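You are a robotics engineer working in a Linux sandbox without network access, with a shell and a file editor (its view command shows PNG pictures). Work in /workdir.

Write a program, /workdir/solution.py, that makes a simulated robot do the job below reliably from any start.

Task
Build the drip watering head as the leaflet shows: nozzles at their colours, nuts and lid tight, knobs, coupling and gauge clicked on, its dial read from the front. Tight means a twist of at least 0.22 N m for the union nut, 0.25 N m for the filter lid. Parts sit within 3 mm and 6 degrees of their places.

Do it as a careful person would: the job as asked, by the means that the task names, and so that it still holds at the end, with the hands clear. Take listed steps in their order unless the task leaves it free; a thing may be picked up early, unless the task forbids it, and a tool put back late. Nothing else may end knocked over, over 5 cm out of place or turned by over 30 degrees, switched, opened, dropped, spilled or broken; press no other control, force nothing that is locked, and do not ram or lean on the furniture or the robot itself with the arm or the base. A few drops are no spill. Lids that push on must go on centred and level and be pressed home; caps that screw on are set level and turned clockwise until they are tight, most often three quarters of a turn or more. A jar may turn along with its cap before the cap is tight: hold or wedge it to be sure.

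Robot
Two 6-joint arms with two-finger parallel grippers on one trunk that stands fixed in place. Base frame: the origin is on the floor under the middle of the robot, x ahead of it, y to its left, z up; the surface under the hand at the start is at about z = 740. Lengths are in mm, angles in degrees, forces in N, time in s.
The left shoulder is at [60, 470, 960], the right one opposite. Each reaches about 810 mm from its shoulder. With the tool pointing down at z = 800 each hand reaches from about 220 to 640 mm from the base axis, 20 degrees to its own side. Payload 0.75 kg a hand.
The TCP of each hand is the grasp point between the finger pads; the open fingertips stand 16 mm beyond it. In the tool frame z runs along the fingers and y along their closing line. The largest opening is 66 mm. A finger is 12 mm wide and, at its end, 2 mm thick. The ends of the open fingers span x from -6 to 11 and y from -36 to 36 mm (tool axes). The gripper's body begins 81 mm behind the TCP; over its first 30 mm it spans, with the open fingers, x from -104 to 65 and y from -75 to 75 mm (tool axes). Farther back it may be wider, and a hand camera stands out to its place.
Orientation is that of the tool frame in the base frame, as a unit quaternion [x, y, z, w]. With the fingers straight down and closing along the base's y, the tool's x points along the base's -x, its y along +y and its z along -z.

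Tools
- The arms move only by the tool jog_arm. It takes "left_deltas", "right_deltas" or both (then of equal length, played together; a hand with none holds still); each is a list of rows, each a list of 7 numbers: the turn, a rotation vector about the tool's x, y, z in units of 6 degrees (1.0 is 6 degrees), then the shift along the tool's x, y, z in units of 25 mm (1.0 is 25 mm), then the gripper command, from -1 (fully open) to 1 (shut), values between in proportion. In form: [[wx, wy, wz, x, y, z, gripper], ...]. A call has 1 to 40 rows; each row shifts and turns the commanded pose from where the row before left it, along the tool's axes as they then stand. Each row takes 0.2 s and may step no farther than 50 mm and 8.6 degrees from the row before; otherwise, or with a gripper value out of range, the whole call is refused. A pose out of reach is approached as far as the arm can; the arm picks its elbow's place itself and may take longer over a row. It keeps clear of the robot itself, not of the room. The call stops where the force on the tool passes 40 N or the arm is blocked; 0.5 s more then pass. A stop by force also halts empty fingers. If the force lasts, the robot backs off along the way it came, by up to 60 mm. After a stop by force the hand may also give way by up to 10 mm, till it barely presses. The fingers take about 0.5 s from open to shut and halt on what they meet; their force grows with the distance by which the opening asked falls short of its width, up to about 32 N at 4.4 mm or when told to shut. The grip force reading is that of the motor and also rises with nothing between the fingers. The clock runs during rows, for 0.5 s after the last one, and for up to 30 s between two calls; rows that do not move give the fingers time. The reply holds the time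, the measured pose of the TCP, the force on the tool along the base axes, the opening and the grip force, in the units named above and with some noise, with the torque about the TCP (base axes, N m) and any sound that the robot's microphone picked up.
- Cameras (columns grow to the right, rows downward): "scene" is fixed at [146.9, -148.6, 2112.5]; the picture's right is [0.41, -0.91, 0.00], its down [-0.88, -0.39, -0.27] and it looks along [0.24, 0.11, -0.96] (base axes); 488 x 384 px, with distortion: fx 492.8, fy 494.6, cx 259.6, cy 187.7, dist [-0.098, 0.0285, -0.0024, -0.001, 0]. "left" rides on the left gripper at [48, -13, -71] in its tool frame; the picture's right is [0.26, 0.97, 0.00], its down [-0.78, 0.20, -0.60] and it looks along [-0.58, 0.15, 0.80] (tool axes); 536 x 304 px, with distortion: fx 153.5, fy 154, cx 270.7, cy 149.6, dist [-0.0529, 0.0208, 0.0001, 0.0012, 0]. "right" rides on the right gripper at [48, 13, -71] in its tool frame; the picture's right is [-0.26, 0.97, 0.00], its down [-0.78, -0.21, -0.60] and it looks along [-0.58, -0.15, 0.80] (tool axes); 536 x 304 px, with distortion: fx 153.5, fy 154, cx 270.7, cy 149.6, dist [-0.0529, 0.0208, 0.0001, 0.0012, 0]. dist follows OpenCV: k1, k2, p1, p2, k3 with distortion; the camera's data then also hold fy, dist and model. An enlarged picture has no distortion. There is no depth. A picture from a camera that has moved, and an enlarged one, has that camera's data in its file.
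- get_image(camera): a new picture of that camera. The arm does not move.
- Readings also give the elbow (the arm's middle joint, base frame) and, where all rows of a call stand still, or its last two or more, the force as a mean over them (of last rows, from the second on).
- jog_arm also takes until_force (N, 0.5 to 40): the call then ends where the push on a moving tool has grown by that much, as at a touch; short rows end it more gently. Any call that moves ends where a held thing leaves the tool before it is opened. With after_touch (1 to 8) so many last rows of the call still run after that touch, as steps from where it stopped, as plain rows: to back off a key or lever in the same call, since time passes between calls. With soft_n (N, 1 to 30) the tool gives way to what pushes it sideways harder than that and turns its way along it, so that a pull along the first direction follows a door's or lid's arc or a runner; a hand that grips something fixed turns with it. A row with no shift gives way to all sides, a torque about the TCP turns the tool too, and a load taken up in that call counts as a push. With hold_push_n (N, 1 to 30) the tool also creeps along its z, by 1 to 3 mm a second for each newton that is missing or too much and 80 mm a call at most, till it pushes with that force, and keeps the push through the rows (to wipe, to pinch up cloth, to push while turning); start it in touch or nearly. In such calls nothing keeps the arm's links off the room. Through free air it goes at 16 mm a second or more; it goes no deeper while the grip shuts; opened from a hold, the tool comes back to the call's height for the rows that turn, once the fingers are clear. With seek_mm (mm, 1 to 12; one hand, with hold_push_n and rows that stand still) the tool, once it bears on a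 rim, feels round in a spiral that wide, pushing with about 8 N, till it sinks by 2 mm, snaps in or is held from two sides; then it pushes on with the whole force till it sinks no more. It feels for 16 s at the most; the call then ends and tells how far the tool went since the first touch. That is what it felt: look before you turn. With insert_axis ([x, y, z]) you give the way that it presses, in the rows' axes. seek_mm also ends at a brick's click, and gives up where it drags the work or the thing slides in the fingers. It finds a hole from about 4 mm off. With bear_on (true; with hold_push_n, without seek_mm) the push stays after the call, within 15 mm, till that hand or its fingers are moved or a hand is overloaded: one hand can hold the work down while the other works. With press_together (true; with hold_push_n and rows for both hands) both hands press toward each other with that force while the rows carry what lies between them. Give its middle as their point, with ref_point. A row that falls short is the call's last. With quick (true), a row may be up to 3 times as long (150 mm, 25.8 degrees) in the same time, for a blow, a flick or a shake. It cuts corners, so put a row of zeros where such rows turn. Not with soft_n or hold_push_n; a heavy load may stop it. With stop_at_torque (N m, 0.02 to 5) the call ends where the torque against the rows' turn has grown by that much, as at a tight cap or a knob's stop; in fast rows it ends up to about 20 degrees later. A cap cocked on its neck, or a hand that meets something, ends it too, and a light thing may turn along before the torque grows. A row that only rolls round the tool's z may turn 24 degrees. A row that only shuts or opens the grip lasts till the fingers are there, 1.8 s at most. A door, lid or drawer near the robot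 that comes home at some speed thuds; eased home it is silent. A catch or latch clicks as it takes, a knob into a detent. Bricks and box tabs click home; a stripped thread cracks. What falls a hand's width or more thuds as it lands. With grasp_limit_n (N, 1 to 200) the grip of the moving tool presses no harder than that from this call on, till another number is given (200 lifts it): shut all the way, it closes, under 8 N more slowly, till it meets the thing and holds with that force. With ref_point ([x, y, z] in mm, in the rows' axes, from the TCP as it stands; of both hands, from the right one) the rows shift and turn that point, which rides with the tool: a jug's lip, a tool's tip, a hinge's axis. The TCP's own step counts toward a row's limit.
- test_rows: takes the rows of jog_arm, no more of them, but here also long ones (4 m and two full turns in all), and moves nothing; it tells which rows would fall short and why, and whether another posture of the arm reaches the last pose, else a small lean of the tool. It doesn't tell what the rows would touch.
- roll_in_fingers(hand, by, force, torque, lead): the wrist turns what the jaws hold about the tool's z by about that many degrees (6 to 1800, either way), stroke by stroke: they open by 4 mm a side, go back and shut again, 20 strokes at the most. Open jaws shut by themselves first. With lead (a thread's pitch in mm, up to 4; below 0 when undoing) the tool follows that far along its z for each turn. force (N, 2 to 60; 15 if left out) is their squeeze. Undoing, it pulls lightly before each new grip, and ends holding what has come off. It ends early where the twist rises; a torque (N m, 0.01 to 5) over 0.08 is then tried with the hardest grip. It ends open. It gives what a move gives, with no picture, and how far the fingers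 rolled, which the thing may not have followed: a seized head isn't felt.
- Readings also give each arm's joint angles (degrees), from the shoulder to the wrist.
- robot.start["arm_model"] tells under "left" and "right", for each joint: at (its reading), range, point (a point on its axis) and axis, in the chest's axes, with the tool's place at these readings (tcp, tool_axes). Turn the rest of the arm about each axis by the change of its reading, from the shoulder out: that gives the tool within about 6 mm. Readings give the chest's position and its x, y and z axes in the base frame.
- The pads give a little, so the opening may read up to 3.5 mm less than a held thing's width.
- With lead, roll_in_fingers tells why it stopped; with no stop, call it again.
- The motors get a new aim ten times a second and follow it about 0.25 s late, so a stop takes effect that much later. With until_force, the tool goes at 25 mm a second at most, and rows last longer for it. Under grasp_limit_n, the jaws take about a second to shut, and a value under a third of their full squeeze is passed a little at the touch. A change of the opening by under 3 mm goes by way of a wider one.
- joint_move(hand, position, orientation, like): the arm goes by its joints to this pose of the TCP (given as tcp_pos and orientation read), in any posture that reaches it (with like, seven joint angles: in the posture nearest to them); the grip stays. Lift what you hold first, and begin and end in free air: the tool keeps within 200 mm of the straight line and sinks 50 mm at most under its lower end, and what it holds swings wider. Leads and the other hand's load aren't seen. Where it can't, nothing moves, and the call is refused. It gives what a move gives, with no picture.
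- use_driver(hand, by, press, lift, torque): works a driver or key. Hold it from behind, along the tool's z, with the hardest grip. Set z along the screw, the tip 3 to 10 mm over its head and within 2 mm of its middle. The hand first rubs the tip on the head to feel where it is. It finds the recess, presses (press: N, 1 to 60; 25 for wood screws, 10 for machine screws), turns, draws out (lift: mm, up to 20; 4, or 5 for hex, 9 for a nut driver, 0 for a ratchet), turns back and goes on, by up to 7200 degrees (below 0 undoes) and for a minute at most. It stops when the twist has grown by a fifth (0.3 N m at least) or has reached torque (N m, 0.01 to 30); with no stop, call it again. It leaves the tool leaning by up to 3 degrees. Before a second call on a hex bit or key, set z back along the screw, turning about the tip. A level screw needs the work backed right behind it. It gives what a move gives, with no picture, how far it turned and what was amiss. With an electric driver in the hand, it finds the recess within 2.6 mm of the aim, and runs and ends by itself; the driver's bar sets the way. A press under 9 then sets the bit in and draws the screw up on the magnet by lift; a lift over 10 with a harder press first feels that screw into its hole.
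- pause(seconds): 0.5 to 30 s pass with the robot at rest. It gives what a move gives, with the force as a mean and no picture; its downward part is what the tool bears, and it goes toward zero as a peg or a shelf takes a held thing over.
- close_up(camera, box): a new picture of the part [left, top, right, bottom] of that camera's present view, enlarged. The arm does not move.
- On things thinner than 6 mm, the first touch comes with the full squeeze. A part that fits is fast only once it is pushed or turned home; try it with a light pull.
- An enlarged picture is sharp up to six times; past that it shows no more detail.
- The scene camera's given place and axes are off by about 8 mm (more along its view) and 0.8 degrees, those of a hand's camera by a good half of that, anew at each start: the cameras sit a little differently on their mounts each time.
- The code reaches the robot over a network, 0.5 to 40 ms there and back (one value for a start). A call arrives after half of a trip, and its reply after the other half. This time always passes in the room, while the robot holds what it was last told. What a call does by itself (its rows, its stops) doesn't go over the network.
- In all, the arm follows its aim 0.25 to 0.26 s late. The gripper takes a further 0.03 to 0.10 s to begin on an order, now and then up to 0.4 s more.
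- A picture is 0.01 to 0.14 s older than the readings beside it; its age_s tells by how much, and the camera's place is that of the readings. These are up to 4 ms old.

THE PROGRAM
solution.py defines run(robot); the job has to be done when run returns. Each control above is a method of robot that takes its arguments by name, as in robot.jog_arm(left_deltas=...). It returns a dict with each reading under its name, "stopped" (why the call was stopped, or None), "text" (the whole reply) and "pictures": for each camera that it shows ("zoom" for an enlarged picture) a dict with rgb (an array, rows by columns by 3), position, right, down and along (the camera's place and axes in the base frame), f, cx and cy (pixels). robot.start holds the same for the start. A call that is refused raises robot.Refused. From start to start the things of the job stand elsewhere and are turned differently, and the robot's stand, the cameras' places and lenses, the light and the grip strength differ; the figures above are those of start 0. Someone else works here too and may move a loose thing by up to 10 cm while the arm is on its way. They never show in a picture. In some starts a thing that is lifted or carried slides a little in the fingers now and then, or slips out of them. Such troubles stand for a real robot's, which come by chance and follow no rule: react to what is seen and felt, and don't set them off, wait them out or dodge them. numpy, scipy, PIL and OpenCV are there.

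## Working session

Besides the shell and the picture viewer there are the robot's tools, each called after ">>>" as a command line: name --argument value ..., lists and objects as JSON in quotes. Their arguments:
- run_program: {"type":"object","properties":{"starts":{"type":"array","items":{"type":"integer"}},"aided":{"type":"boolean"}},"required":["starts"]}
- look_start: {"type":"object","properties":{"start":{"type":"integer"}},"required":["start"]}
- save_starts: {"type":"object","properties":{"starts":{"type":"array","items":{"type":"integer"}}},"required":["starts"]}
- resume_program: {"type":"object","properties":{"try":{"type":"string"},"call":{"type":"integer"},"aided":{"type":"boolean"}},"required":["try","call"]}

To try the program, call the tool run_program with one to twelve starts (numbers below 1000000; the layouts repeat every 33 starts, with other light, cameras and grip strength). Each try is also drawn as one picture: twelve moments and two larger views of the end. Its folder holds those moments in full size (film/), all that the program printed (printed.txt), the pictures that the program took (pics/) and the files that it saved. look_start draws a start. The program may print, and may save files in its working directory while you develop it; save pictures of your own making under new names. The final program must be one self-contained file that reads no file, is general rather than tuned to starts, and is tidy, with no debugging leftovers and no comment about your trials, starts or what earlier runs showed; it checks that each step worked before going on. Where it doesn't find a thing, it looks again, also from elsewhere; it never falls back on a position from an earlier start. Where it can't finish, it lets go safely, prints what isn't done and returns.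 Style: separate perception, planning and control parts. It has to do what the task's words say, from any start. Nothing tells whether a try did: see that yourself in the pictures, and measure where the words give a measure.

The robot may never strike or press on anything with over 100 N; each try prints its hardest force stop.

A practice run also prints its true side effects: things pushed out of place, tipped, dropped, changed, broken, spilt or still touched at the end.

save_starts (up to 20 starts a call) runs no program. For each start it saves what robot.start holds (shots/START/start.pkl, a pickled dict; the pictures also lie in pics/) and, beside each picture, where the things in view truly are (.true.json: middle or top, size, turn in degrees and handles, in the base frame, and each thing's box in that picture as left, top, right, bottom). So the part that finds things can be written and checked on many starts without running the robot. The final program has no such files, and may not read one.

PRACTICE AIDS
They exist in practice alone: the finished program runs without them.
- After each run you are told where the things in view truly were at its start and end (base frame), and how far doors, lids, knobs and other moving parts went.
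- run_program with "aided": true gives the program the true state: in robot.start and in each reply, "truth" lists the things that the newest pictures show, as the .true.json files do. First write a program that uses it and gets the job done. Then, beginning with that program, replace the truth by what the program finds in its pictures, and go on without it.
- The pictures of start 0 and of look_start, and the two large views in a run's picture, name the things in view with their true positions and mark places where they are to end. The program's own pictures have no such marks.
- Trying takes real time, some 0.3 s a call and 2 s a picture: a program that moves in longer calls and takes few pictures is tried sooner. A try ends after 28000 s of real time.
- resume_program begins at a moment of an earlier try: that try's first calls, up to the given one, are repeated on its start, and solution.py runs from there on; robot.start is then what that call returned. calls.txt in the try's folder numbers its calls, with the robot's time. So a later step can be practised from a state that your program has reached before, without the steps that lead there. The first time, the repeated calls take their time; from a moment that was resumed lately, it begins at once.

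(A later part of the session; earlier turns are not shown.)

View /workdir/dev/t.png

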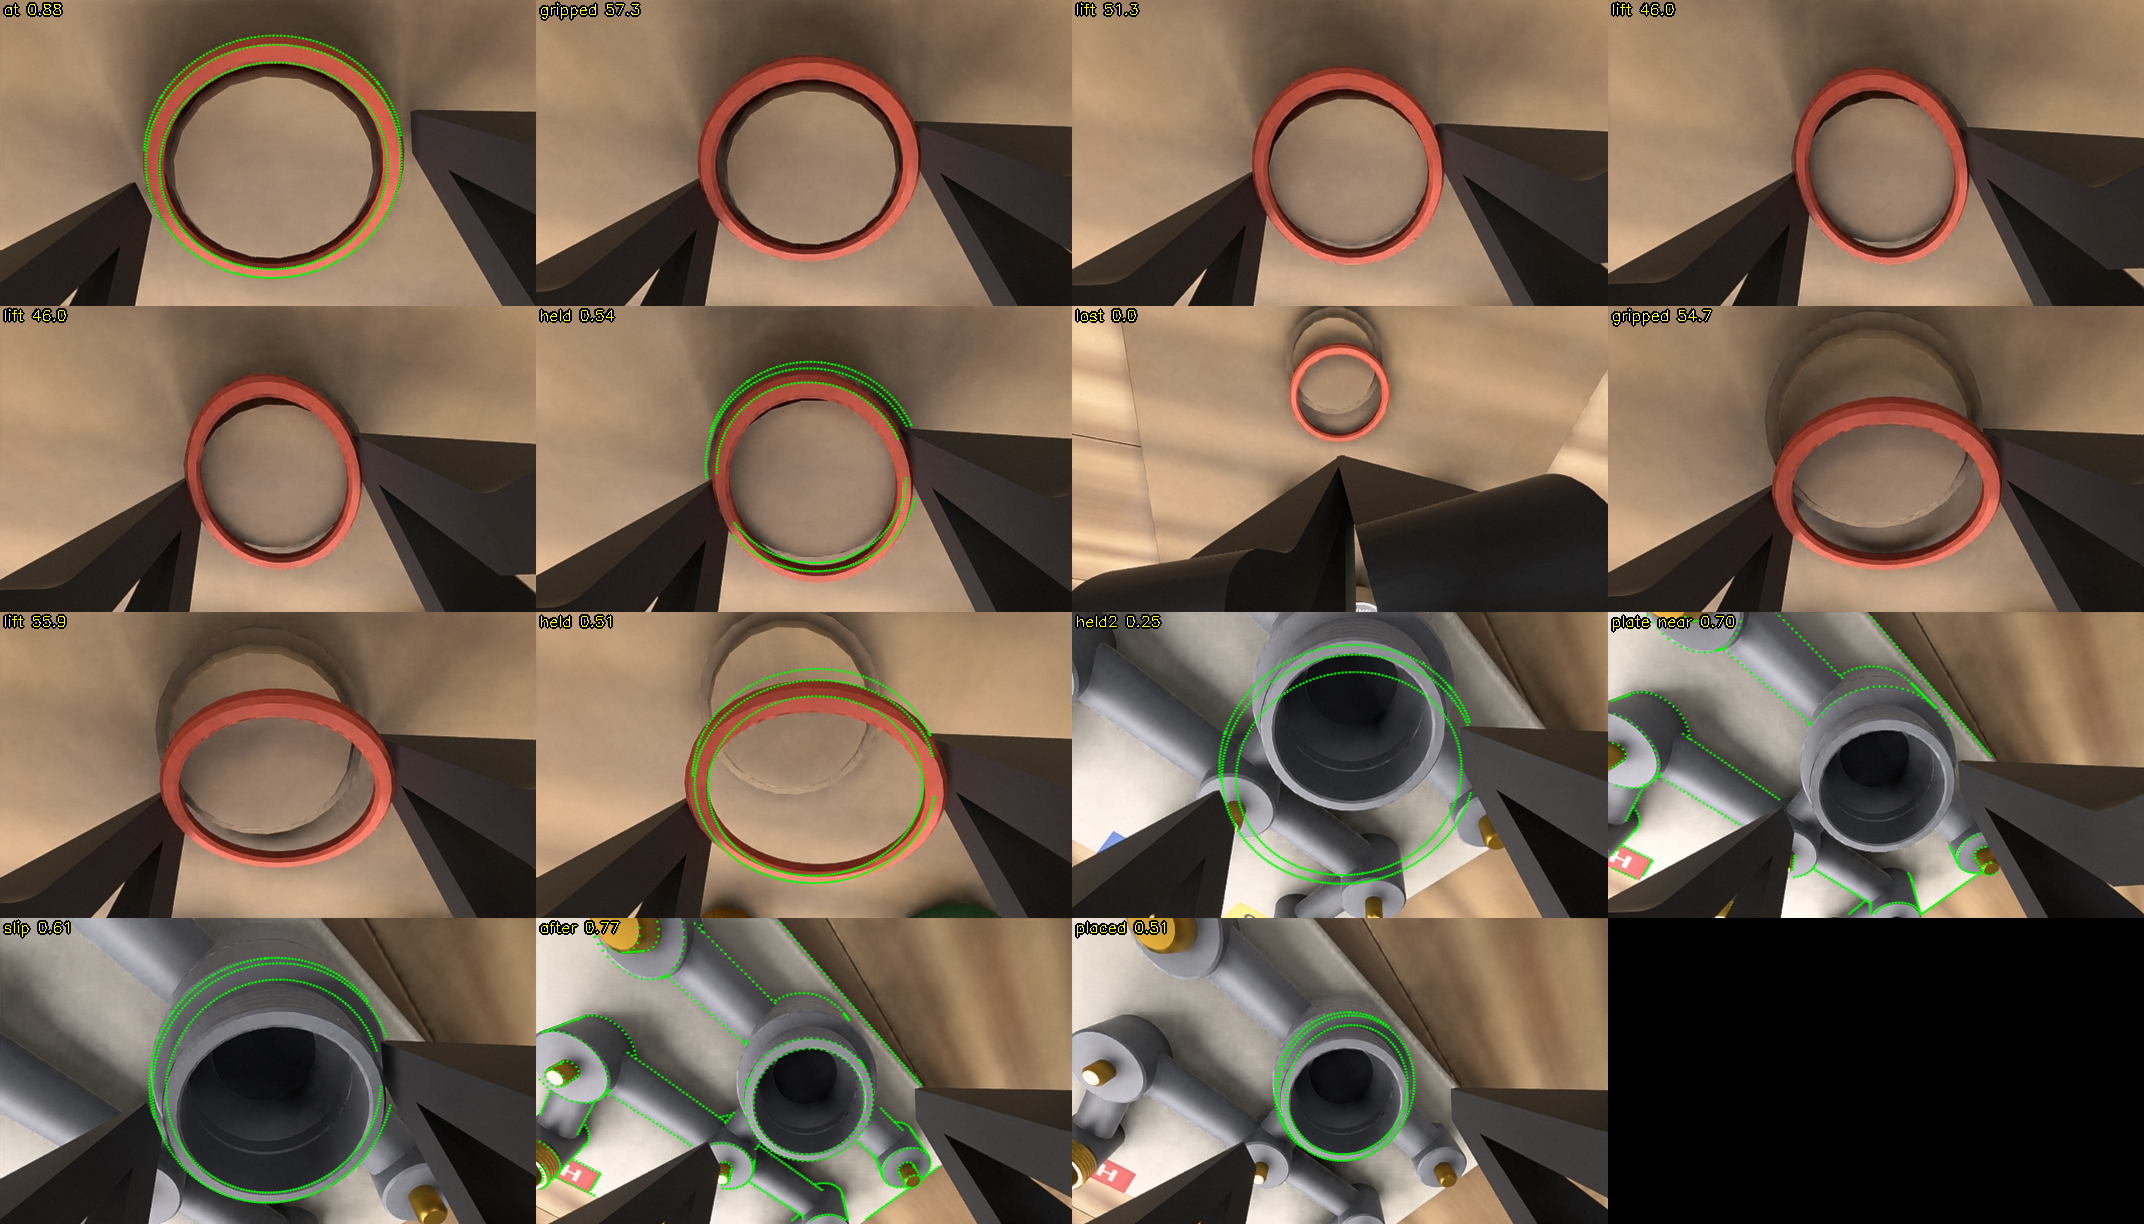

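```bash
cd /workdir; wc -l src/* dev/*.py
```

```text
   172 src/10_geometry.py
   144 src/20_models.py
   173 src/30_vision.py
   105 src/40_calibration.py
   222 src/60_control.py
   835 dev/L.py
    30 dev/ba0.py
    16 dev/ba1.py
    34 dev/ba2.py
    38 dev/cal1.py
    42 dev/cal2.py
    19 dev/dbg.py
   133 dev/edge0.py
    15 dev/ex1.py
    63 dev/ex10r.py
    70 dev/ex11r.py
    25 dev/ex12r.py
    25 dev/ex2.py
    26 dev/ex3.py
    14 dev/ex4.py
    19 dev/ex5.py
    38 dev/ex6.py
    25 dev/ex7.py
    26 dev/ex7r.py
    25 dev/ex8.py
   125 dev/ex9.py
    26 dev/ex9r.py
    59 dev/exlib.py
    20 dev/fing1.py
    21 dev/fing2.py
    35 dev/fing3.py
    19 dev/fing4.py
    25 dev/fr1.py
    20 dev/fr2.py
    16 dev/fr3.py
    16 dev/fr4.py
    16 dev/fr5.py
    11 dev/fr6.py
    13 dev/fr7.py
    42 dev/kin0.py
   816 dev/lib.py
    11 dev/mont.py
    36 dev/prof.py
    12 dev/rect.py
    10 dev/sh.py
    11 dev/t1.py
    12 dev/tile.py
    10 dev/tmp.py
     8 dev/v1.py
  3724 total
```

```bash
cd /workdir; cat src/10_geometry.py src/20_models.py
```

```text
"""Builds the drip watering head that the leaflet shows.

Lengths are in mm, angles in degrees and forces in N. A pose is a 4 x 4 matrix in the base frame.
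The parts of this file: geometry, models, perception, planning, control, the job.
"""
import itertools
from dataclasses import dataclass, field

import cv2
import numpy as np
from scipy.spatial import ConvexHull
from scipy.spatial.transform import Rotation

cv2.setNumThreads(1)

HANDS = ("left", "right")
UP = np.array([0.0, 0.0, 1.0])


class Trouble(Exception):
    """A step did not work; the caller may try again."""


# ======================================================================================
# Geometry
# ======================================================================================

def rot(vector):
    """The rotation matrix of a rotation vector."""
    return cv2.Rodrigues(np.radians(np.asarray(vector, float)))[0]


def rotvec(matrix):
    return Rotation.from_matrix(matrix).as_rotvec(degrees=True)


def pose(place=(0, 0, 0), turn=np.eye(3)):
    result = np.eye(4)
    result[:3, :3], result[:3, 3] = turn, place
    return result


def flat_pose(x, y, z, yaw=0.0):
    return pose((x, y, z), rot(UP * yaw))


def inverse(a):
    return pose(-a[:3, :3].T @ a[:3, 3], a[:3, :3].T)


def carry(a, points):
    return np.asarray(points, float) @ a[:3, :3].T + a[:3, 3]


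def shifted(a, by):
    return pose(a[:3, 3] + by, a[:3, :3])


def moved(a, twist):
    """The pose shifted by twist[:3] and turned about its own origin by twist[3:], in base axes."""
    return pose(a[:3, 3] + twist[:3], rot(twist[3:]) @ a[:3, :3])


def twist_between(a, b):
    return np.r_[b[:3, 3] - a[:3, 3], rotvec(b[:3, :3] @ a[:3, :3].T)]


def length(vector):
    return np.linalg.norm(vector, axis=-1)


def unit(vector):
    return vector / (length(vector)[..., None] + 1e-12)


def heading(vector):
    return np.degrees(np.arctan2(vector[1], vector[0]))


def wrap(angle):
    return (angle + 180) % 360 - 180


def turn_onto(a, b):
    """The shortest rotation vector that takes direction a to direction b."""
    axis = np.cross(a, b)
    return unit(axis) * np.degrees(np.arctan2(length(axis), a @ b))


def angle_between(a, b):
    return np.degrees(np.arctan2(length(np.cross(a, b)), a @ b))


def swing(axis, a, b):
    """The angle about an axis that brings direction a nearest to direction b."""
    return np.degrees(np.arctan2(np.cross(a, b) @ axis, a @ b - (a @ axis) * (b @ axis)))


def tool_turn(yaw, pitch=0.0):
    """Fingers down, pitched forward toward the heading yaw, with the camera behind them."""
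    return rot(UP * yaw) @ rot((0, -pitch, 0)) @ np.diag([-1.0, 1.0, -1.0])


class Kinematics:
    """One arm's chain of six joints."""

    JOINTS = [0, 1, 3, 4, 5, 6]
    REACH = 594.0

    def __init__(self, model, chest):
        self.zero = np.array(model["at"])[self.JOINTS]
        self.limits = np.array(model["range"])[self.JOINTS]
        self.points = np.array(model["point"])[self.JOINTS] + chest
        self.axes = unit(np.array(model["axis"])[self.JOINTS])
        self.tool = pose(model["tcp"] + chest, Rotation.from_matrix(np.transpose(model["tool_axes"])).as_matrix())
        self.shoulder = self.points[1]
        self.wrist = carry(inverse(self.tool), self.points[4])
        links = self.points[[2, 4]] - self.points[[1, 2]]
        self.links, self.bend = length(links), angle_between(*links)

    def chain(self, angles):
        """The tool's pose, and a point and the direction of each joint's axis."""
        frame, points, axes = np.eye(4), [], []
        for axis, point, angle in zip(self.axes, self.points, angles - self.zero):
            points.append(carry(frame, point))
            axes.append(frame[:3, :3] @ axis)
            turn = rot(axis * angle)
            frame = frame @ pose(point - turn @ point, turn)
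        return frame @ self.tool, np.array(points), np.array(axes)

    def forward(self, angles):
        return self.chain(angles)[0]

    def jacobian(self, angles, local=(0, 0, 0)):
        """The tool's pose, and the twist of a point of the tool for one degree of each joint."""
        tool, points, axes = self.chain(angles)
        return tool, np.vstack([np.radians(np.cross(axes, carry(tool, local) - points)).T, axes.T])

    def span(self, goal):
        """How far the wrist is from the shoulder in a pose."""
        return length(carry(goal, self.wrist) - self.shoulder)

    def backward(self, goal):
        """The joint angles for a pose; None near a joint's end, a stretched elbow or a straight wrist."""
        wrist, span, (upper, lower) = carry(goal, self.wrist), self.span(goal), self.links
        if not 200 < span < self.REACH:
            return None
        angles = self.zero.copy()
        angles[2] += np.degrees(np.arccos((span ** 2 - upper ** 2 - lower ** 2) / (2 * upper * lower))) - self.bend
        for joint in (0, 1):
            _, points, axes = self.chain(angles)
            angles[joint] += swing(axes[joint], points[4] - points[joint], wrist - points[joint])
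        _, points, _ = self.chain(angles)
        angles[4] = angle_between(points[4] - points[2], goal[:3, 2])
        if angles[4] < 15:
            return None
        for joint, column in ((3, 2), (5, 0)):
            tool, _, axes = self.chain(angles)
            angles[joint] = wrap(angles[joint] + swing(axes[joint], tool[:3, column], goal[:3, column]))
        tool, jacobian = self.jacobian(angles)
        angles += np.linalg.solve(jacobian, twist_between(tool, goal))
        return angles if ((angles > self.limits[:, 0] + 8) & (angles < self.limits[:, 1] - 8)).all() else None

    def weight_torques(self, angles):
        """About how many N m the arm's own weight puts on each joint."""
        tool, points, axes = self.chain(angles)
        middles = [0.3 * points[1] + 0.7 * points[2], (points[2] + points[4]) / 2, carry(tool, (-15, 0, -130))]
        torques = np.zeros(6)
        for joint, first in ((1, 0), (2, 1), (3, 2), (4, 2)):
            arm = np.sum(middles[first:] - points[joint], axis=0)
            torques[joint] = np.cross(arm, -0.0088 * UP) @ axes[joint]
        return torques


# ======================================================================================
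# Models: the shapes of the hand, the plate and the parts
# ======================================================================================

TABLE = 740.0
BOARD = TABLE + 8.0


class Shape:
    """The edges that a thing shows in a picture, and the cylinders that it fills."""

    def __init__(self):
        self.circles, self.walls, self.pipes, self.lines, self.cylinders = [], [], [], [], []

    def add_post(self, x, y, sections, circles):
        """An upright round thing: sections are (radius, z, radius, z), circles (radius, z)."""
        for r0, z0, r1, z1 in sections:
            self.walls.append((x, y, r0, z0, r1, z1))
            self.cylinders.append((x, y, z0, x, y, z1, min(r0, r1)))
        self.circles += [(x, y, z, r) for r, z in circles]

    def add_pipe(self, a, b, radius):
        self.pipes.append((np.array(a, float), np.array(b, float), radius))
        self.cylinders.append((*a, *b, radius))

    def add_lines(self, *corners):
        self.lines += [(np.array(a, float), np.array(b, float)) for a, b in zip(corners, corners[1:])]

    def solids(self, at):
        """Rows of (one end, other end, radius) in the base frame."""
        c = np.array(self.cylinders, float).reshape(-1, 7)
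        return np.c_[carry(at, c[:, :3]), carry(at, c[:, 3:6]), c[:, 6]]

    def edges(self, eye, step):
        """Points on the edges as seen from the eye, and the edges' directions there."""
        points, directions, lines = [], [], list(self.lines)
        for x, y, z, r in self.circles:
            a = np.linspace(0, 2 * np.pi, max(12, int(2 * np.pi * r / step)), endpoint=False)
            points.append(np.stack([x + r * np.cos(a), y + r * np.sin(a), z + 0 * a], 1))
            directions.append(np.stack([-np.sin(a), np.cos(a), 0 * a], 1))
        for x, y, r0, z0, r1, z1 in self.walls:
            to_eye = eye - (x, y, z0)
            cosine = (r0 + to_eye[2] * (r1 - r0) / (z1 - z0)) / (np.hypot(*to_eye[:2]) + 1e-9)
            for side in (-1, 1) if abs(cosine) < 1 else ():
                a = np.arctan2(to_eye[1], to_eye[0]) + side * np.arccos(cosine)
                out = np.array([np.cos(a), np.sin(a), 0])
                lines.append((r0 * out + (x, y, z0), r1 * out + (x, y, z1)))
        for a, b, r in self.pipes:
            axis = unit(b - a)
            to_eye = eye - a - axis * ((eye - a) @ axis)
            cosine = min(r / length(to_eye), 1)
            for side in (-1, 1):
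                out = cosine * unit(to_eye) + side * np.sqrt(1 - cosine ** 2) * np.cross(axis, unit(to_eye))
                lines.append((a + r * out, b + r * out))
        for a, b in lines:
            count = max(1, int(length(b - a) / step))
            points.append(a + ((np.arange(count) + 0.5) / count)[:, None] * (b - a))
            directions.append(np.tile(unit(b - a), (count, 1)))
        return np.vstack(points), np.vstack(directions)


# One finger in tool axes, with y counted outward from half the opening: z, x from, x to, y from, y to.
FINGER = [(16, -1.2, 8.5, 0, 2.1), (-30, -17.6, 18, 4.4, 21.7), (-47, -23, 26.5, 6, 26), (-81, -26, 26, 7, 28)]
FINGERTIP = np.array([3.6, 0.0, 16.0])
FINGER_CORNERS = np.array([[(x, y, z) for x in (x0, x1) for y in (y0, y1)] for z, x0, x1, y0, y1 in FINGER])
FINGER_PLANES = [np.unique(ConvexHull(np.vstack(pair)).equations.round(5), axis=0)
                 for pair in zip(FINGER_CORNERS, FINGER_CORNERS[1:])]


def finger_shape(gap):
    """The straight outlines of the open fingertips, in tool axes."""
    shape = Shape()
    for side in (-1, 1):
        for line in ([(0.0, -0.08, 16), (7.3, -0.08, 16)], [(-1.87, 0.1, 14.2), (-14.05, 3.44, -20)],
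                     [(8.92, 2.91, 14.08), (13.45, 12.32, -8)]):
            shape.add_lines(*[(x, side * (gap / 2 + y), z) for x, y, z in line])
    return shape


# The plate's frame lies on the table under its middle, with the labels toward -y.
PLATE_SIZE = np.array([119.4, 99.5, 15.0])
COLUMNS = {"red": -78.0, "blue": 0.0, "yellow": 78.0}
LABEL_ROW, OUTLET_ROW, VALVE_ROW, REAR_ROW = -86.8, -58.3, 1.7, 65.7


def plate_shape():
    shape, (w, d, top), pipe = Shape(), PLATE_SIZE, 27.35
    for x in COLUMNS.values():
        shape.add_post(x, OUTLET_ROW, [(13.0, top, 13.0, 46.3), (13.25, 46.3, 13.25, 56.4)],
                       [(13.0, top), (13.25, 46.3), (13.25, 56.4), (10.65, 56.4)])
        shape.add_post(x, VALVE_ROW, [(14.95, top, 14.95, 47.25), (3.5, 47.25, 3.5, 58.1)],
                       [(14.95, top), (14.95, 47.25), (3.5, 47.25), (3.5, 58.1)])
        shape.add_pipe((x, OUTLET_ROW, pipe), (x, VALVE_ROW, pipe), 9.0)
        shape.add_lines((x + 27.8, -96.3, top), (x + 27.8, -77.2, top), (x - 27.8, -77.2, top), (x - 27.8, -96.3, top))
    for x, body, shoulder, stud, end in ((-78, 15.65, 45.55, 7.3, 63.6), (78, 13.6, 45.45, 4.4, 57.6)):
        shape.add_post(x, REAR_ROW, [(body, top, body, shoulder), (stud, shoulder, stud, end)],
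                       [(body, top), (body, shoulder), (stud, shoulder), (stud, end)])
    shape.add_post(0, REAR_ROW, [(28.8, top, 28.8, 61.4), (23.65, 61.4, 23.65, 78.4)],
                   [(28.8, top), (28.8, 61.4), (23.65, 78.4), (20.55, 78.4)])
    for y in (VALVE_ROW, REAR_ROW):
        shape.add_pipe((-78, y, pipe), (78, y, pipe), 11.05)
    shape.add_pipe((0, VALVE_ROW, pipe), (0, REAR_ROW, pipe), 11.05)
    shape.add_lines(*[(x * w, y * d, top - 0.5) for x, y in ((-1, -1), (1, -1), (1, 1), (-1, 1), (-1, -1))])
    return shape


PLATE = plate_shape()


def lathe(profile, circles):
    """A round part from its outline and its visible circles, both as (radius, z)."""
    shape = Shape()
    shape.add_post(0, 0, [(*a, *b) for a, b in zip(profile, profile[1:]) if b[1] > a[1]], circles)
    return shape


@dataclass(eq=False)
class Kind:
    """A kind of part. Its frame lies in the middle of its underside."""
    name: str
    shape: Shape
    radius: float
    height: float
    grip_width: float
    grip_height: float      # of the fingertips over its underside
    squeeze: float
    raised: float = 0.0     # how high its holder keeps it over the board


SCREEN = Kind("filter screen", lathe([(14, 0), (14, 47.5)], [(14, z) for z in (0.5, 5, 15, 19, 29, 33, 43)]
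                                     + [(13, 48), (10.3, 48)]), 14, 48, 28, 37, 20)
GASKET = Kind("filter gasket", lathe([(29, 1), (29, 3)], [(29, 0.9), (28, 4), (25, 4)]), 29, 4, 58, 1.8, 4, raised=7)
LID = Kind("filter lid", lathe([(28.9, 0.5), (28.9, 29)], [(28.7, 0.5), (28.4, 30)]), 29, 30, 58, 14, 30)
COUPLING = Kind("coupling", lathe([(14.6, 0), (14.6, 19.5), (12.4, 19.5), (12.4, 29), (6.3, 33), (6.3, 47), (5, 52)],
                                  [(14.5, 0.5), (14.3, 19.5), (12.4, 29), (3.6, 52)]), 15, 52, 30, 8, 30)
GAUGE = Kind("gauge", lathe([(11, 0), (11, 16), (21.7, 16), (21.7, 31)], [(11, 0.3), (21.7, 16), (20.7, 32)]),
             22, 32, 44, 19, 30)
KNOB = Kind("valve knob", lathe([(13.9, 0.5), (13.9, 19)], [(13.7, 0.7), (13.45, 20)]), 14, 20, 28, 9, 30)
SEAL = Kind("rubber seal", lathe([(10, 1), (10, 4)], [(10, 0.9), (9, 5), (5, 5)]), 10, 5, 20, 2.3, 6, raised=7)
NOZZLE = Kind("nozzle", lathe([(10, 0), (10, 6.8), (6.4, 6.8), (6.4, 32.5), (2.9, 35), (2.9, 43), (2.2, 46)],
                              [(10, 6.8), (2.2, 46)]), 10, 46, 13, 21, 20)
NUT = Kind("union nut", lathe([(17.8, 0.5), (17.8, 15)], [(17.6, 0.5), (17.05, 16), (7.4, 16)]), 18, 16, 36, 5, 30)
```

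```bash
cd /workdir; cat src/30_vision.py src/40_calibration.py
```

```text
# ======================================================================================
# Perception: pictures
# ======================================================================================

NO_SOLIDS = np.zeros((0, 7))


def hidden_by(solids, eye, points, margin):
    """Which points lie behind one of the cylinders, each grown by the margin."""
    axis = solids[:, 3:6] - solids[:, :3]
    height, axis, origin, rays = length(axis), unit(axis), eye - solids[:, :3], points - eye
    level, climb = (origin * axis).sum(1), rays @ axis.T
    a = (rays ** 2).sum(1)[:, None] - climb ** 2 + 1e-9
    b = rays @ origin.T - climb * level
    c = (origin ** 2).sum(1) - level ** 2 - (solids[:, 6] + margin) ** 2
    root = np.sqrt(np.maximum(b * b - a * c, 0))
    climb = np.where(abs(climb) < 1e-6, 1e-6, climb)
    ends = (-margin - level) / climb, (height + margin - level) / climb
    enter, leave = np.maximum((-b - root) / a, np.minimum(*ends)), np.minimum((-b + root) / a, np.maximum(*ends))
    return ((enter < leave) & (enter < 1) & (leave > 0)).any(1)


class View:
    """An undistorted picture, with the pose of its camera and of the hand that carries it."""

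    def __init__(self, picture, camera, tool=None, gap=0.0):
        self.rgb = picture["rgb"]
        self.size = np.array(self.rgb.shape[1::-1])
        self.focal, self.centre = picture["f"], np.array([picture["cx"], picture["cy"]])
        self.camera, self.tool, self.gap = camera, tool, gap
        self.smooth = cv2.GaussianBlur(self.rgb.astype(np.float32), (0, 0), 0.9)
        self.grain = float(np.percentile(length(np.diff(self.smooth[::3], axis=1)), 30))
        self.maps = {}

    @property
    def eye(self):
        return self.camera[:3, 3]

    def local(self, points):
        return (points - self.eye) @ self.camera[:3, :3]

    def pixels(self, points):
        local = self.local(points)
        return local[..., :2] / np.maximum(local[..., 2:], 1) * self.focal + self.centre

    def on_level(self, pixels, z):
        """Where the rays through the pixels meet a level plane."""
        flat = (pixels - self.centre) / self.focal
        rays = np.concatenate([flat, np.ones_like(flat[..., :1])], -1) @ self.camera[:3, :3].T
        return self.eye + rays * (z - self.eye[2]) / np.minimum(rays[..., 2:], -1e-3)

    def scale(self, point):
        """Pixels per mm at a point."""
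        return self.focal / max(self.local(point)[2], 30)

    def behind_fingers(self, points, margin=0.7):
        hidden = np.zeros(len(points), bool)
        if self.tool is None:
            return hidden
        local = carry(inverse(self.tool), np.vstack([self.eye, points]))
        for side, planes in itertools.product((-1, 1), FINGER_PLANES):
            outside = (local * (1, side, 1) - (0, self.gap / 2, 0)) @ planes[:, :3].T + planes[:, 3] - margin
            slope = outside[1:] - outside[0]
            crossing = -outside[0] / np.where(abs(slope) < 1e-9, 1e-9, slope)
            hidden |= np.where(slope < 0, crossing, 0).max(1) < np.where(slope >= 0, crossing, 1).min(1).clip(max=1)
        return hidden

    def shows(self, points, own=NO_SOLIDS, others=NO_SOLIDS):
        pixels = self.pixels(points)
        shown = (self.local(points)[:, 2] > 10) & (pixels > 3).all(1) & (pixels < self.size - 4).all(1)
        shown[shown] = ~hidden_by(own, self.eye, points[shown], -0.35)
        shown[shown] = ~(hidden_by(others, self.eye, points[shown], 0.7) | self.behind_fingers(points[shown]))
        return shown

    def outline(self, shape, at, others=NO_SOLIDS, spacing=5.0):
        """The visible edge points of a shape (in its own frame), their pixels and their normals."""
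        points, directions = shape.edges(carry(inverse(at), self.eye), spacing / self.scale(at[:3, 3]))
        shown = self.shows(carry(at, points), shape.solids(at), others)
        points, directions = points[shown], directions[shown]
        pixels = self.pixels(carry(at, points))
        along = unit(self.pixels(carry(at, points + 0.1 * directions)) - pixels)
        return points, pixels, along[:, ::-1] * (1, -1)

    def sample(self, pixels):
        pixels = pixels.astype(np.float32)
        return cv2.remap(self.smooth, pixels[..., 0], pixels[..., 1], cv2.INTER_LINEAR, borderMode=cv2.BORDER_REPLICATE)

    def edges_across(self, pixels, normals, reach):
        """Along each normal: the offsets of the picture's edges, and their strengths from 0 to 1."""
        offsets, along = np.arange(-reach - 2, reach + 3), normals[:, None, ::-1] * (1, -1)
        line = pixels[:, None] + offsets[:, None] * normals[:, None]
        before, middle, after = (self.sample(line + k * along) for k in (-1.5, 0, 1.5))
        profile = (before + middle + after) / 3
        slope = length(profile[:, 2:] - profile[:, :-2]) / 2
        left, top, right = slope[:, :-2], slope[:, 1:-1], slope[:, 2:]
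        crosswise = length(after - before)[:, 2:-2] / 3
        floor = 1.2 + 1.5 * self.grain
        peak = (top >= left) & (top > right) & (top > floor) & (top > 1.3 * crosswise)
        where = offsets[2:-2] + np.where(peak, 0.5 * (left - right) / np.minimum(left - 2 * top + right, -1e-6), 0)
        return where, np.where(peak, top / (top + 2 * floor), 0)

    def direction_maps(self, shrink):
        """How much each pixel of the shrunken picture looks like an edge of each of 8 directions."""
        if shrink not in self.maps:
            small = cv2.resize(self.smooth, None, fx=1 / shrink, fy=1 / shrink, interpolation=cv2.INTER_AREA)
            gx, gy = cv2.Sobel(small, -1, 1, 0) / 8, cv2.Sobel(small, -1, 0, 1) / 8
            xx, xy, yy = (gx * gx).sum(2), (gx * gy).sum(2), (gy * gy).sum(2)
            strength = np.sqrt(xx + yy) / (np.sqrt(xx + yy) + 12)
            maps = []
            for a in np.arange(8) * np.pi / 8:
                share = (xx * np.cos(a) ** 2 + xy * np.sin(2 * a) + yy * np.sin(a) ** 2) / (xx + yy + 1e-3)
                maps.append(cv2.GaussianBlur((share ** 3 - 0.3) * strength, (0, 0), 0.8))
            self.maps[shrink] = np.array(maps, np.float32)
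        return self.maps[shrink]


@dataclass
class Fit:
    pose: np.ndarray
    score: float = 0.0      # the share of the visible outline that lies on edges of the picture
    points: int = 0


def slide(view, shape, at, reach, grain, others=NO_SOLIDS):
    """Slides a shape level, by up to the reach, to where its outline fits best; gives the pose and a score."""
    scale = view.scale(at[:3, 3])
    shrink = int(max(1, round(grain * scale)))
    _, pixels, normals = view.outline(shape, at, others, spacing=2.5 * shrink)
    if len(pixels) < 8:
        return at, 0.0
    span = int(reach * scale / shrink) + 1
    maps = np.pad(view.direction_maps(shrink), ((0, 0), (span, span + 1), (span, span + 1)))
    windows = np.lib.stride_tricks.sliding_window_view(maps, (2 * span + 1, 2 * span + 1), axis=(1, 2))
    cells = ((pixels + 0.5) / shrink).astype(int)
    bins = np.round(np.arctan2(normals[:, 1], normals[:, 0]) / np.pi * 8).astype(int) % 8
    scores = windows[bins, cells[:, 1], cells[:, 0]].mean(0)
    step = (np.array(np.unravel_index(scores.argmax(), scores.shape))[::-1] - span) * shrink
    here, there = view.on_level(np.array([pixels.mean(0), pixels.mean(0) + step]), at[2, 3] + 10)
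    return shifted(at, there - here), float(scores.max())


def fit_edges(view, shape, start, spread, capture, others=NO_SOLIDS, prior=None, worth=15):
    """Moves a shape till its outline lies on the picture's edges, which may be `capture` mm away.

    `spread` tells how far the pose may be from the prior one (by default the start), as a twist.
    `worth` is the number of independent measurements that the whole outline is good for.
    """
    at, prior = start, start if prior is None else prior
    scale, stiffness = view.scale(start[:3, 3]), np.diag(1 / np.square(spread))
    fine = max(0.8, 0.15 * scale)
    rounds = int(np.log(max(capture * scale / fine, 1)) / np.log(1.5)) + 2
    for width in np.geomspace(max(capture * scale, fine), fine, rounds):
        points, pixels, normals = view.outline(shape, at, others)
        if len(points) < 10:
            return Fit(start)
        where, strength = view.edges_across(pixels, normals, int(2.5 * width) + 1)
        for _ in range(4):
            world = carry(at, points)
            offset = ((view.pixels(world) - pixels) * normals).sum(1)
            weights = strength * np.exp(-0.5 * ((where - offset[:, None]) / width) ** 2)
            total = weights.sum(1)
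            error = (weights * where).sum(1) / (total + 1e-9) - offset
            trust = total / (total + 0.2) * min(1, worth / len(points)) / (0.5 * width) ** 2
            local = view.local(world)
            pull = np.c_[normals, -(normals * local[:, :2]).sum(1) / local[:, 2]] * view.focal / local[:, 2:]
            pull = pull @ view.camera[:3, :3].T
            jacobian = np.c_[pull, np.radians(np.cross(world - at[:3, 3], pull))]
            at = moved(at, np.linalg.solve(jacobian.T @ (jacobian * trust[:, None]) + stiffness,
                                           jacobian.T @ (trust * error) + stiffness @ twist_between(at, prior)))
    near = (strength > 0) & (abs(where - offset[:, None]) < max(1.2, 0.35 * scale))
    return Fit(at, float(near.any(1).mean()), len(points))


# ======================================================================================
# Perception: where the hands, their cameras and the plate truly are
# ======================================================================================

def picture_pose(picture):
    axes = np.column_stack([picture["right"], picture["down"], picture["along"]])
    return pose(picture["position"], Rotation.from_matrix(axes).as_matrix())


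def read_pose(reply, hand):
    return pose(reply[hand + "_tcp_pos"], Rotation.from_quat(reply[hand + "_orientation"]).as_matrix())


@dataclass(eq=False)
class Mark:
    """A thing that stands still at a known height while it is looked at."""
    x: float
    y: float
    z: float
    yaw: float = 0.0

    @property
    def pose(self):
        return flat_pose(self.x, self.y, self.z, self.yaw)


class Calibration:
    """Learns from sightings of marks how far each arm lies from its readings.

    For each arm it keeps the joints' zero errors, their give under the arm's weight, and a turn of
    the camera about the fingertips.
    """

    SPREAD = np.array([2.0, 2.0, 2.0, 4.0, 2.5, 4.0] + [0.02, 0.15, 0.5, 0.7, 0.7, 0.02] + [0.35] * 3)
    PLATE_NOISE = np.array([0.35] * 3 + [0.1] * 3)
    PART_NOISE = np.array([1.2] * 3 + [1e6] * 3)

    def __init__(self, start):
        chest = np.array(start["chest position"])
        self.arms = {h: Kinematics(start["arm_model"][h], chest) for h in HANDS}
        self.mounts = {h: inverse(read_pose(start, h)) @ picture_pose(start["pictures"][h]) for h in HANDS}
        self.errors = {h: np.zeros(len(self.SPREAD)) for h in HANDS}
        self.sightings = {h: [] for h in HANDS}

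    def joint_errors(self, hand, angles):
        return self.errors[hand][:6] + self.errors[hand][6:12] * self.arms[hand].weight_torques(angles)

    def mount(self, hand):
        return moved(pose(FINGERTIP), np.r_[0, 0, 0, self.errors[hand][12:]]) @ pose(-FINGERTIP) @ self.mounts[hand]

    def add_sighting(self, hand, angles, mark, seen, noise):
        """Takes in a mark's pose as the camera saw it. The first sightings and the latest ones are kept."""
        sightings = self.sightings[hand]
        sightings.append((angles, self.arms[hand].weight_torques(angles), mark, seen, noise))
        if len(sightings) > 24:
            del sightings[10]
        for _ in range(4):
            if self.refine() < 0.2:
                break

    def refine(self):
        """One step of robust least squares over all sightings; gives the step's size."""
        n = len(self.SPREAD)
        marks = list(dict.fromkeys(sighting[2] for hand in HANDS for sighting in self.sightings[hand]))
        stiffness = np.r_[np.tile(self.SPREAD ** -2, 2), np.full(3 * len(marks), 1e-4)]
        normal = np.diag(stiffness)
        pull = -stiffness * np.r_[self.errors["left"], self.errors["right"], np.zeros(3 * len(marks))]
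        for side, hand in enumerate(HANDS):
            errors, mount = self.errors[hand], self.mount(hand)
            for angles, torques, mark, seen, noise in self.sightings[hand]:
                local = mount @ seen
                point = FINGERTIP if noise is self.PLATE_NOISE else local[:3, 3]
                tool, joints = self.arms[hand].jacobian(angles + errors[:6] + errors[6:12] * torques, point)
                miss = twist_between(tool @ pose(point), mark.pose @ inverse(local) @ pose(point)) / noise
                jacobian, first = np.zeros((6, len(stiffness))), n * side
                jacobian[:, first:first + 12] = np.c_[joints, joints * torques]
                lever = tool[:3, :3] @ (point - FINGERTIP)
                jacobian[:, first + 12:first + n] = np.c_[np.radians(np.cross(tool[:3, :3].T, lever)), tool[:3, :3].T].T
                first = 2 * n + 3 * marks.index(mark)
                jacobian[:2, first:first + 2] = -np.eye(2)
                jacobian[:, first + 2] = -np.r_[np.radians(np.cross(UP, carry(tool, point) - mark.pose[:3, 3])), UP]
                jacobian /= noise[:, None]
                trust = max(0.02, 1 / (1 + miss @ miss / 25))
                normal += trust * jacobian.T @ jacobian
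                pull += trust * jacobian.T @ miss
        step = np.linalg.solve(normal, pull)
        for side, hand in enumerate(HANDS):
            self.errors[hand] += step[side * n:side * n + n]
        for mark, (x, y, yaw) in zip(marks, step[2 * n:].reshape(-1, 3)):
            mark.x, mark.y, mark.yaw = mark.x + x, mark.y + y, mark.yaw + yaw
        return np.abs(step[:2 * n]).max()


def find_mount(picture, mount, gap):
    """Where the camera sits on the hand, from its picture of the open fingertips."""
    shape, tips = finger_shape(gap), pose(turn=tool_turn(0))
    shape.lines = [(a - FINGERTIP, b - FINGERTIP) for a, b in shape.lines]
    view, fits = View(picture, tips @ pose(-FINGERTIP) @ mount), []
    for depth in (-7, 0, 7):
        start, _ = slide(view, shape, shifted(tips, depth * unit(view.eye)), 16, 0.8)
        fits.append(fit_edges(view, shape, start, [8, 8, 8, 0.4, 0.4, 0.4], 1.5, prior=tips, worth=40))
    best = max(fits, key=lambda fit: fit.score)
    return pose(FINGERTIP) @ inverse(best.pose) @ view.camera, best.score
```

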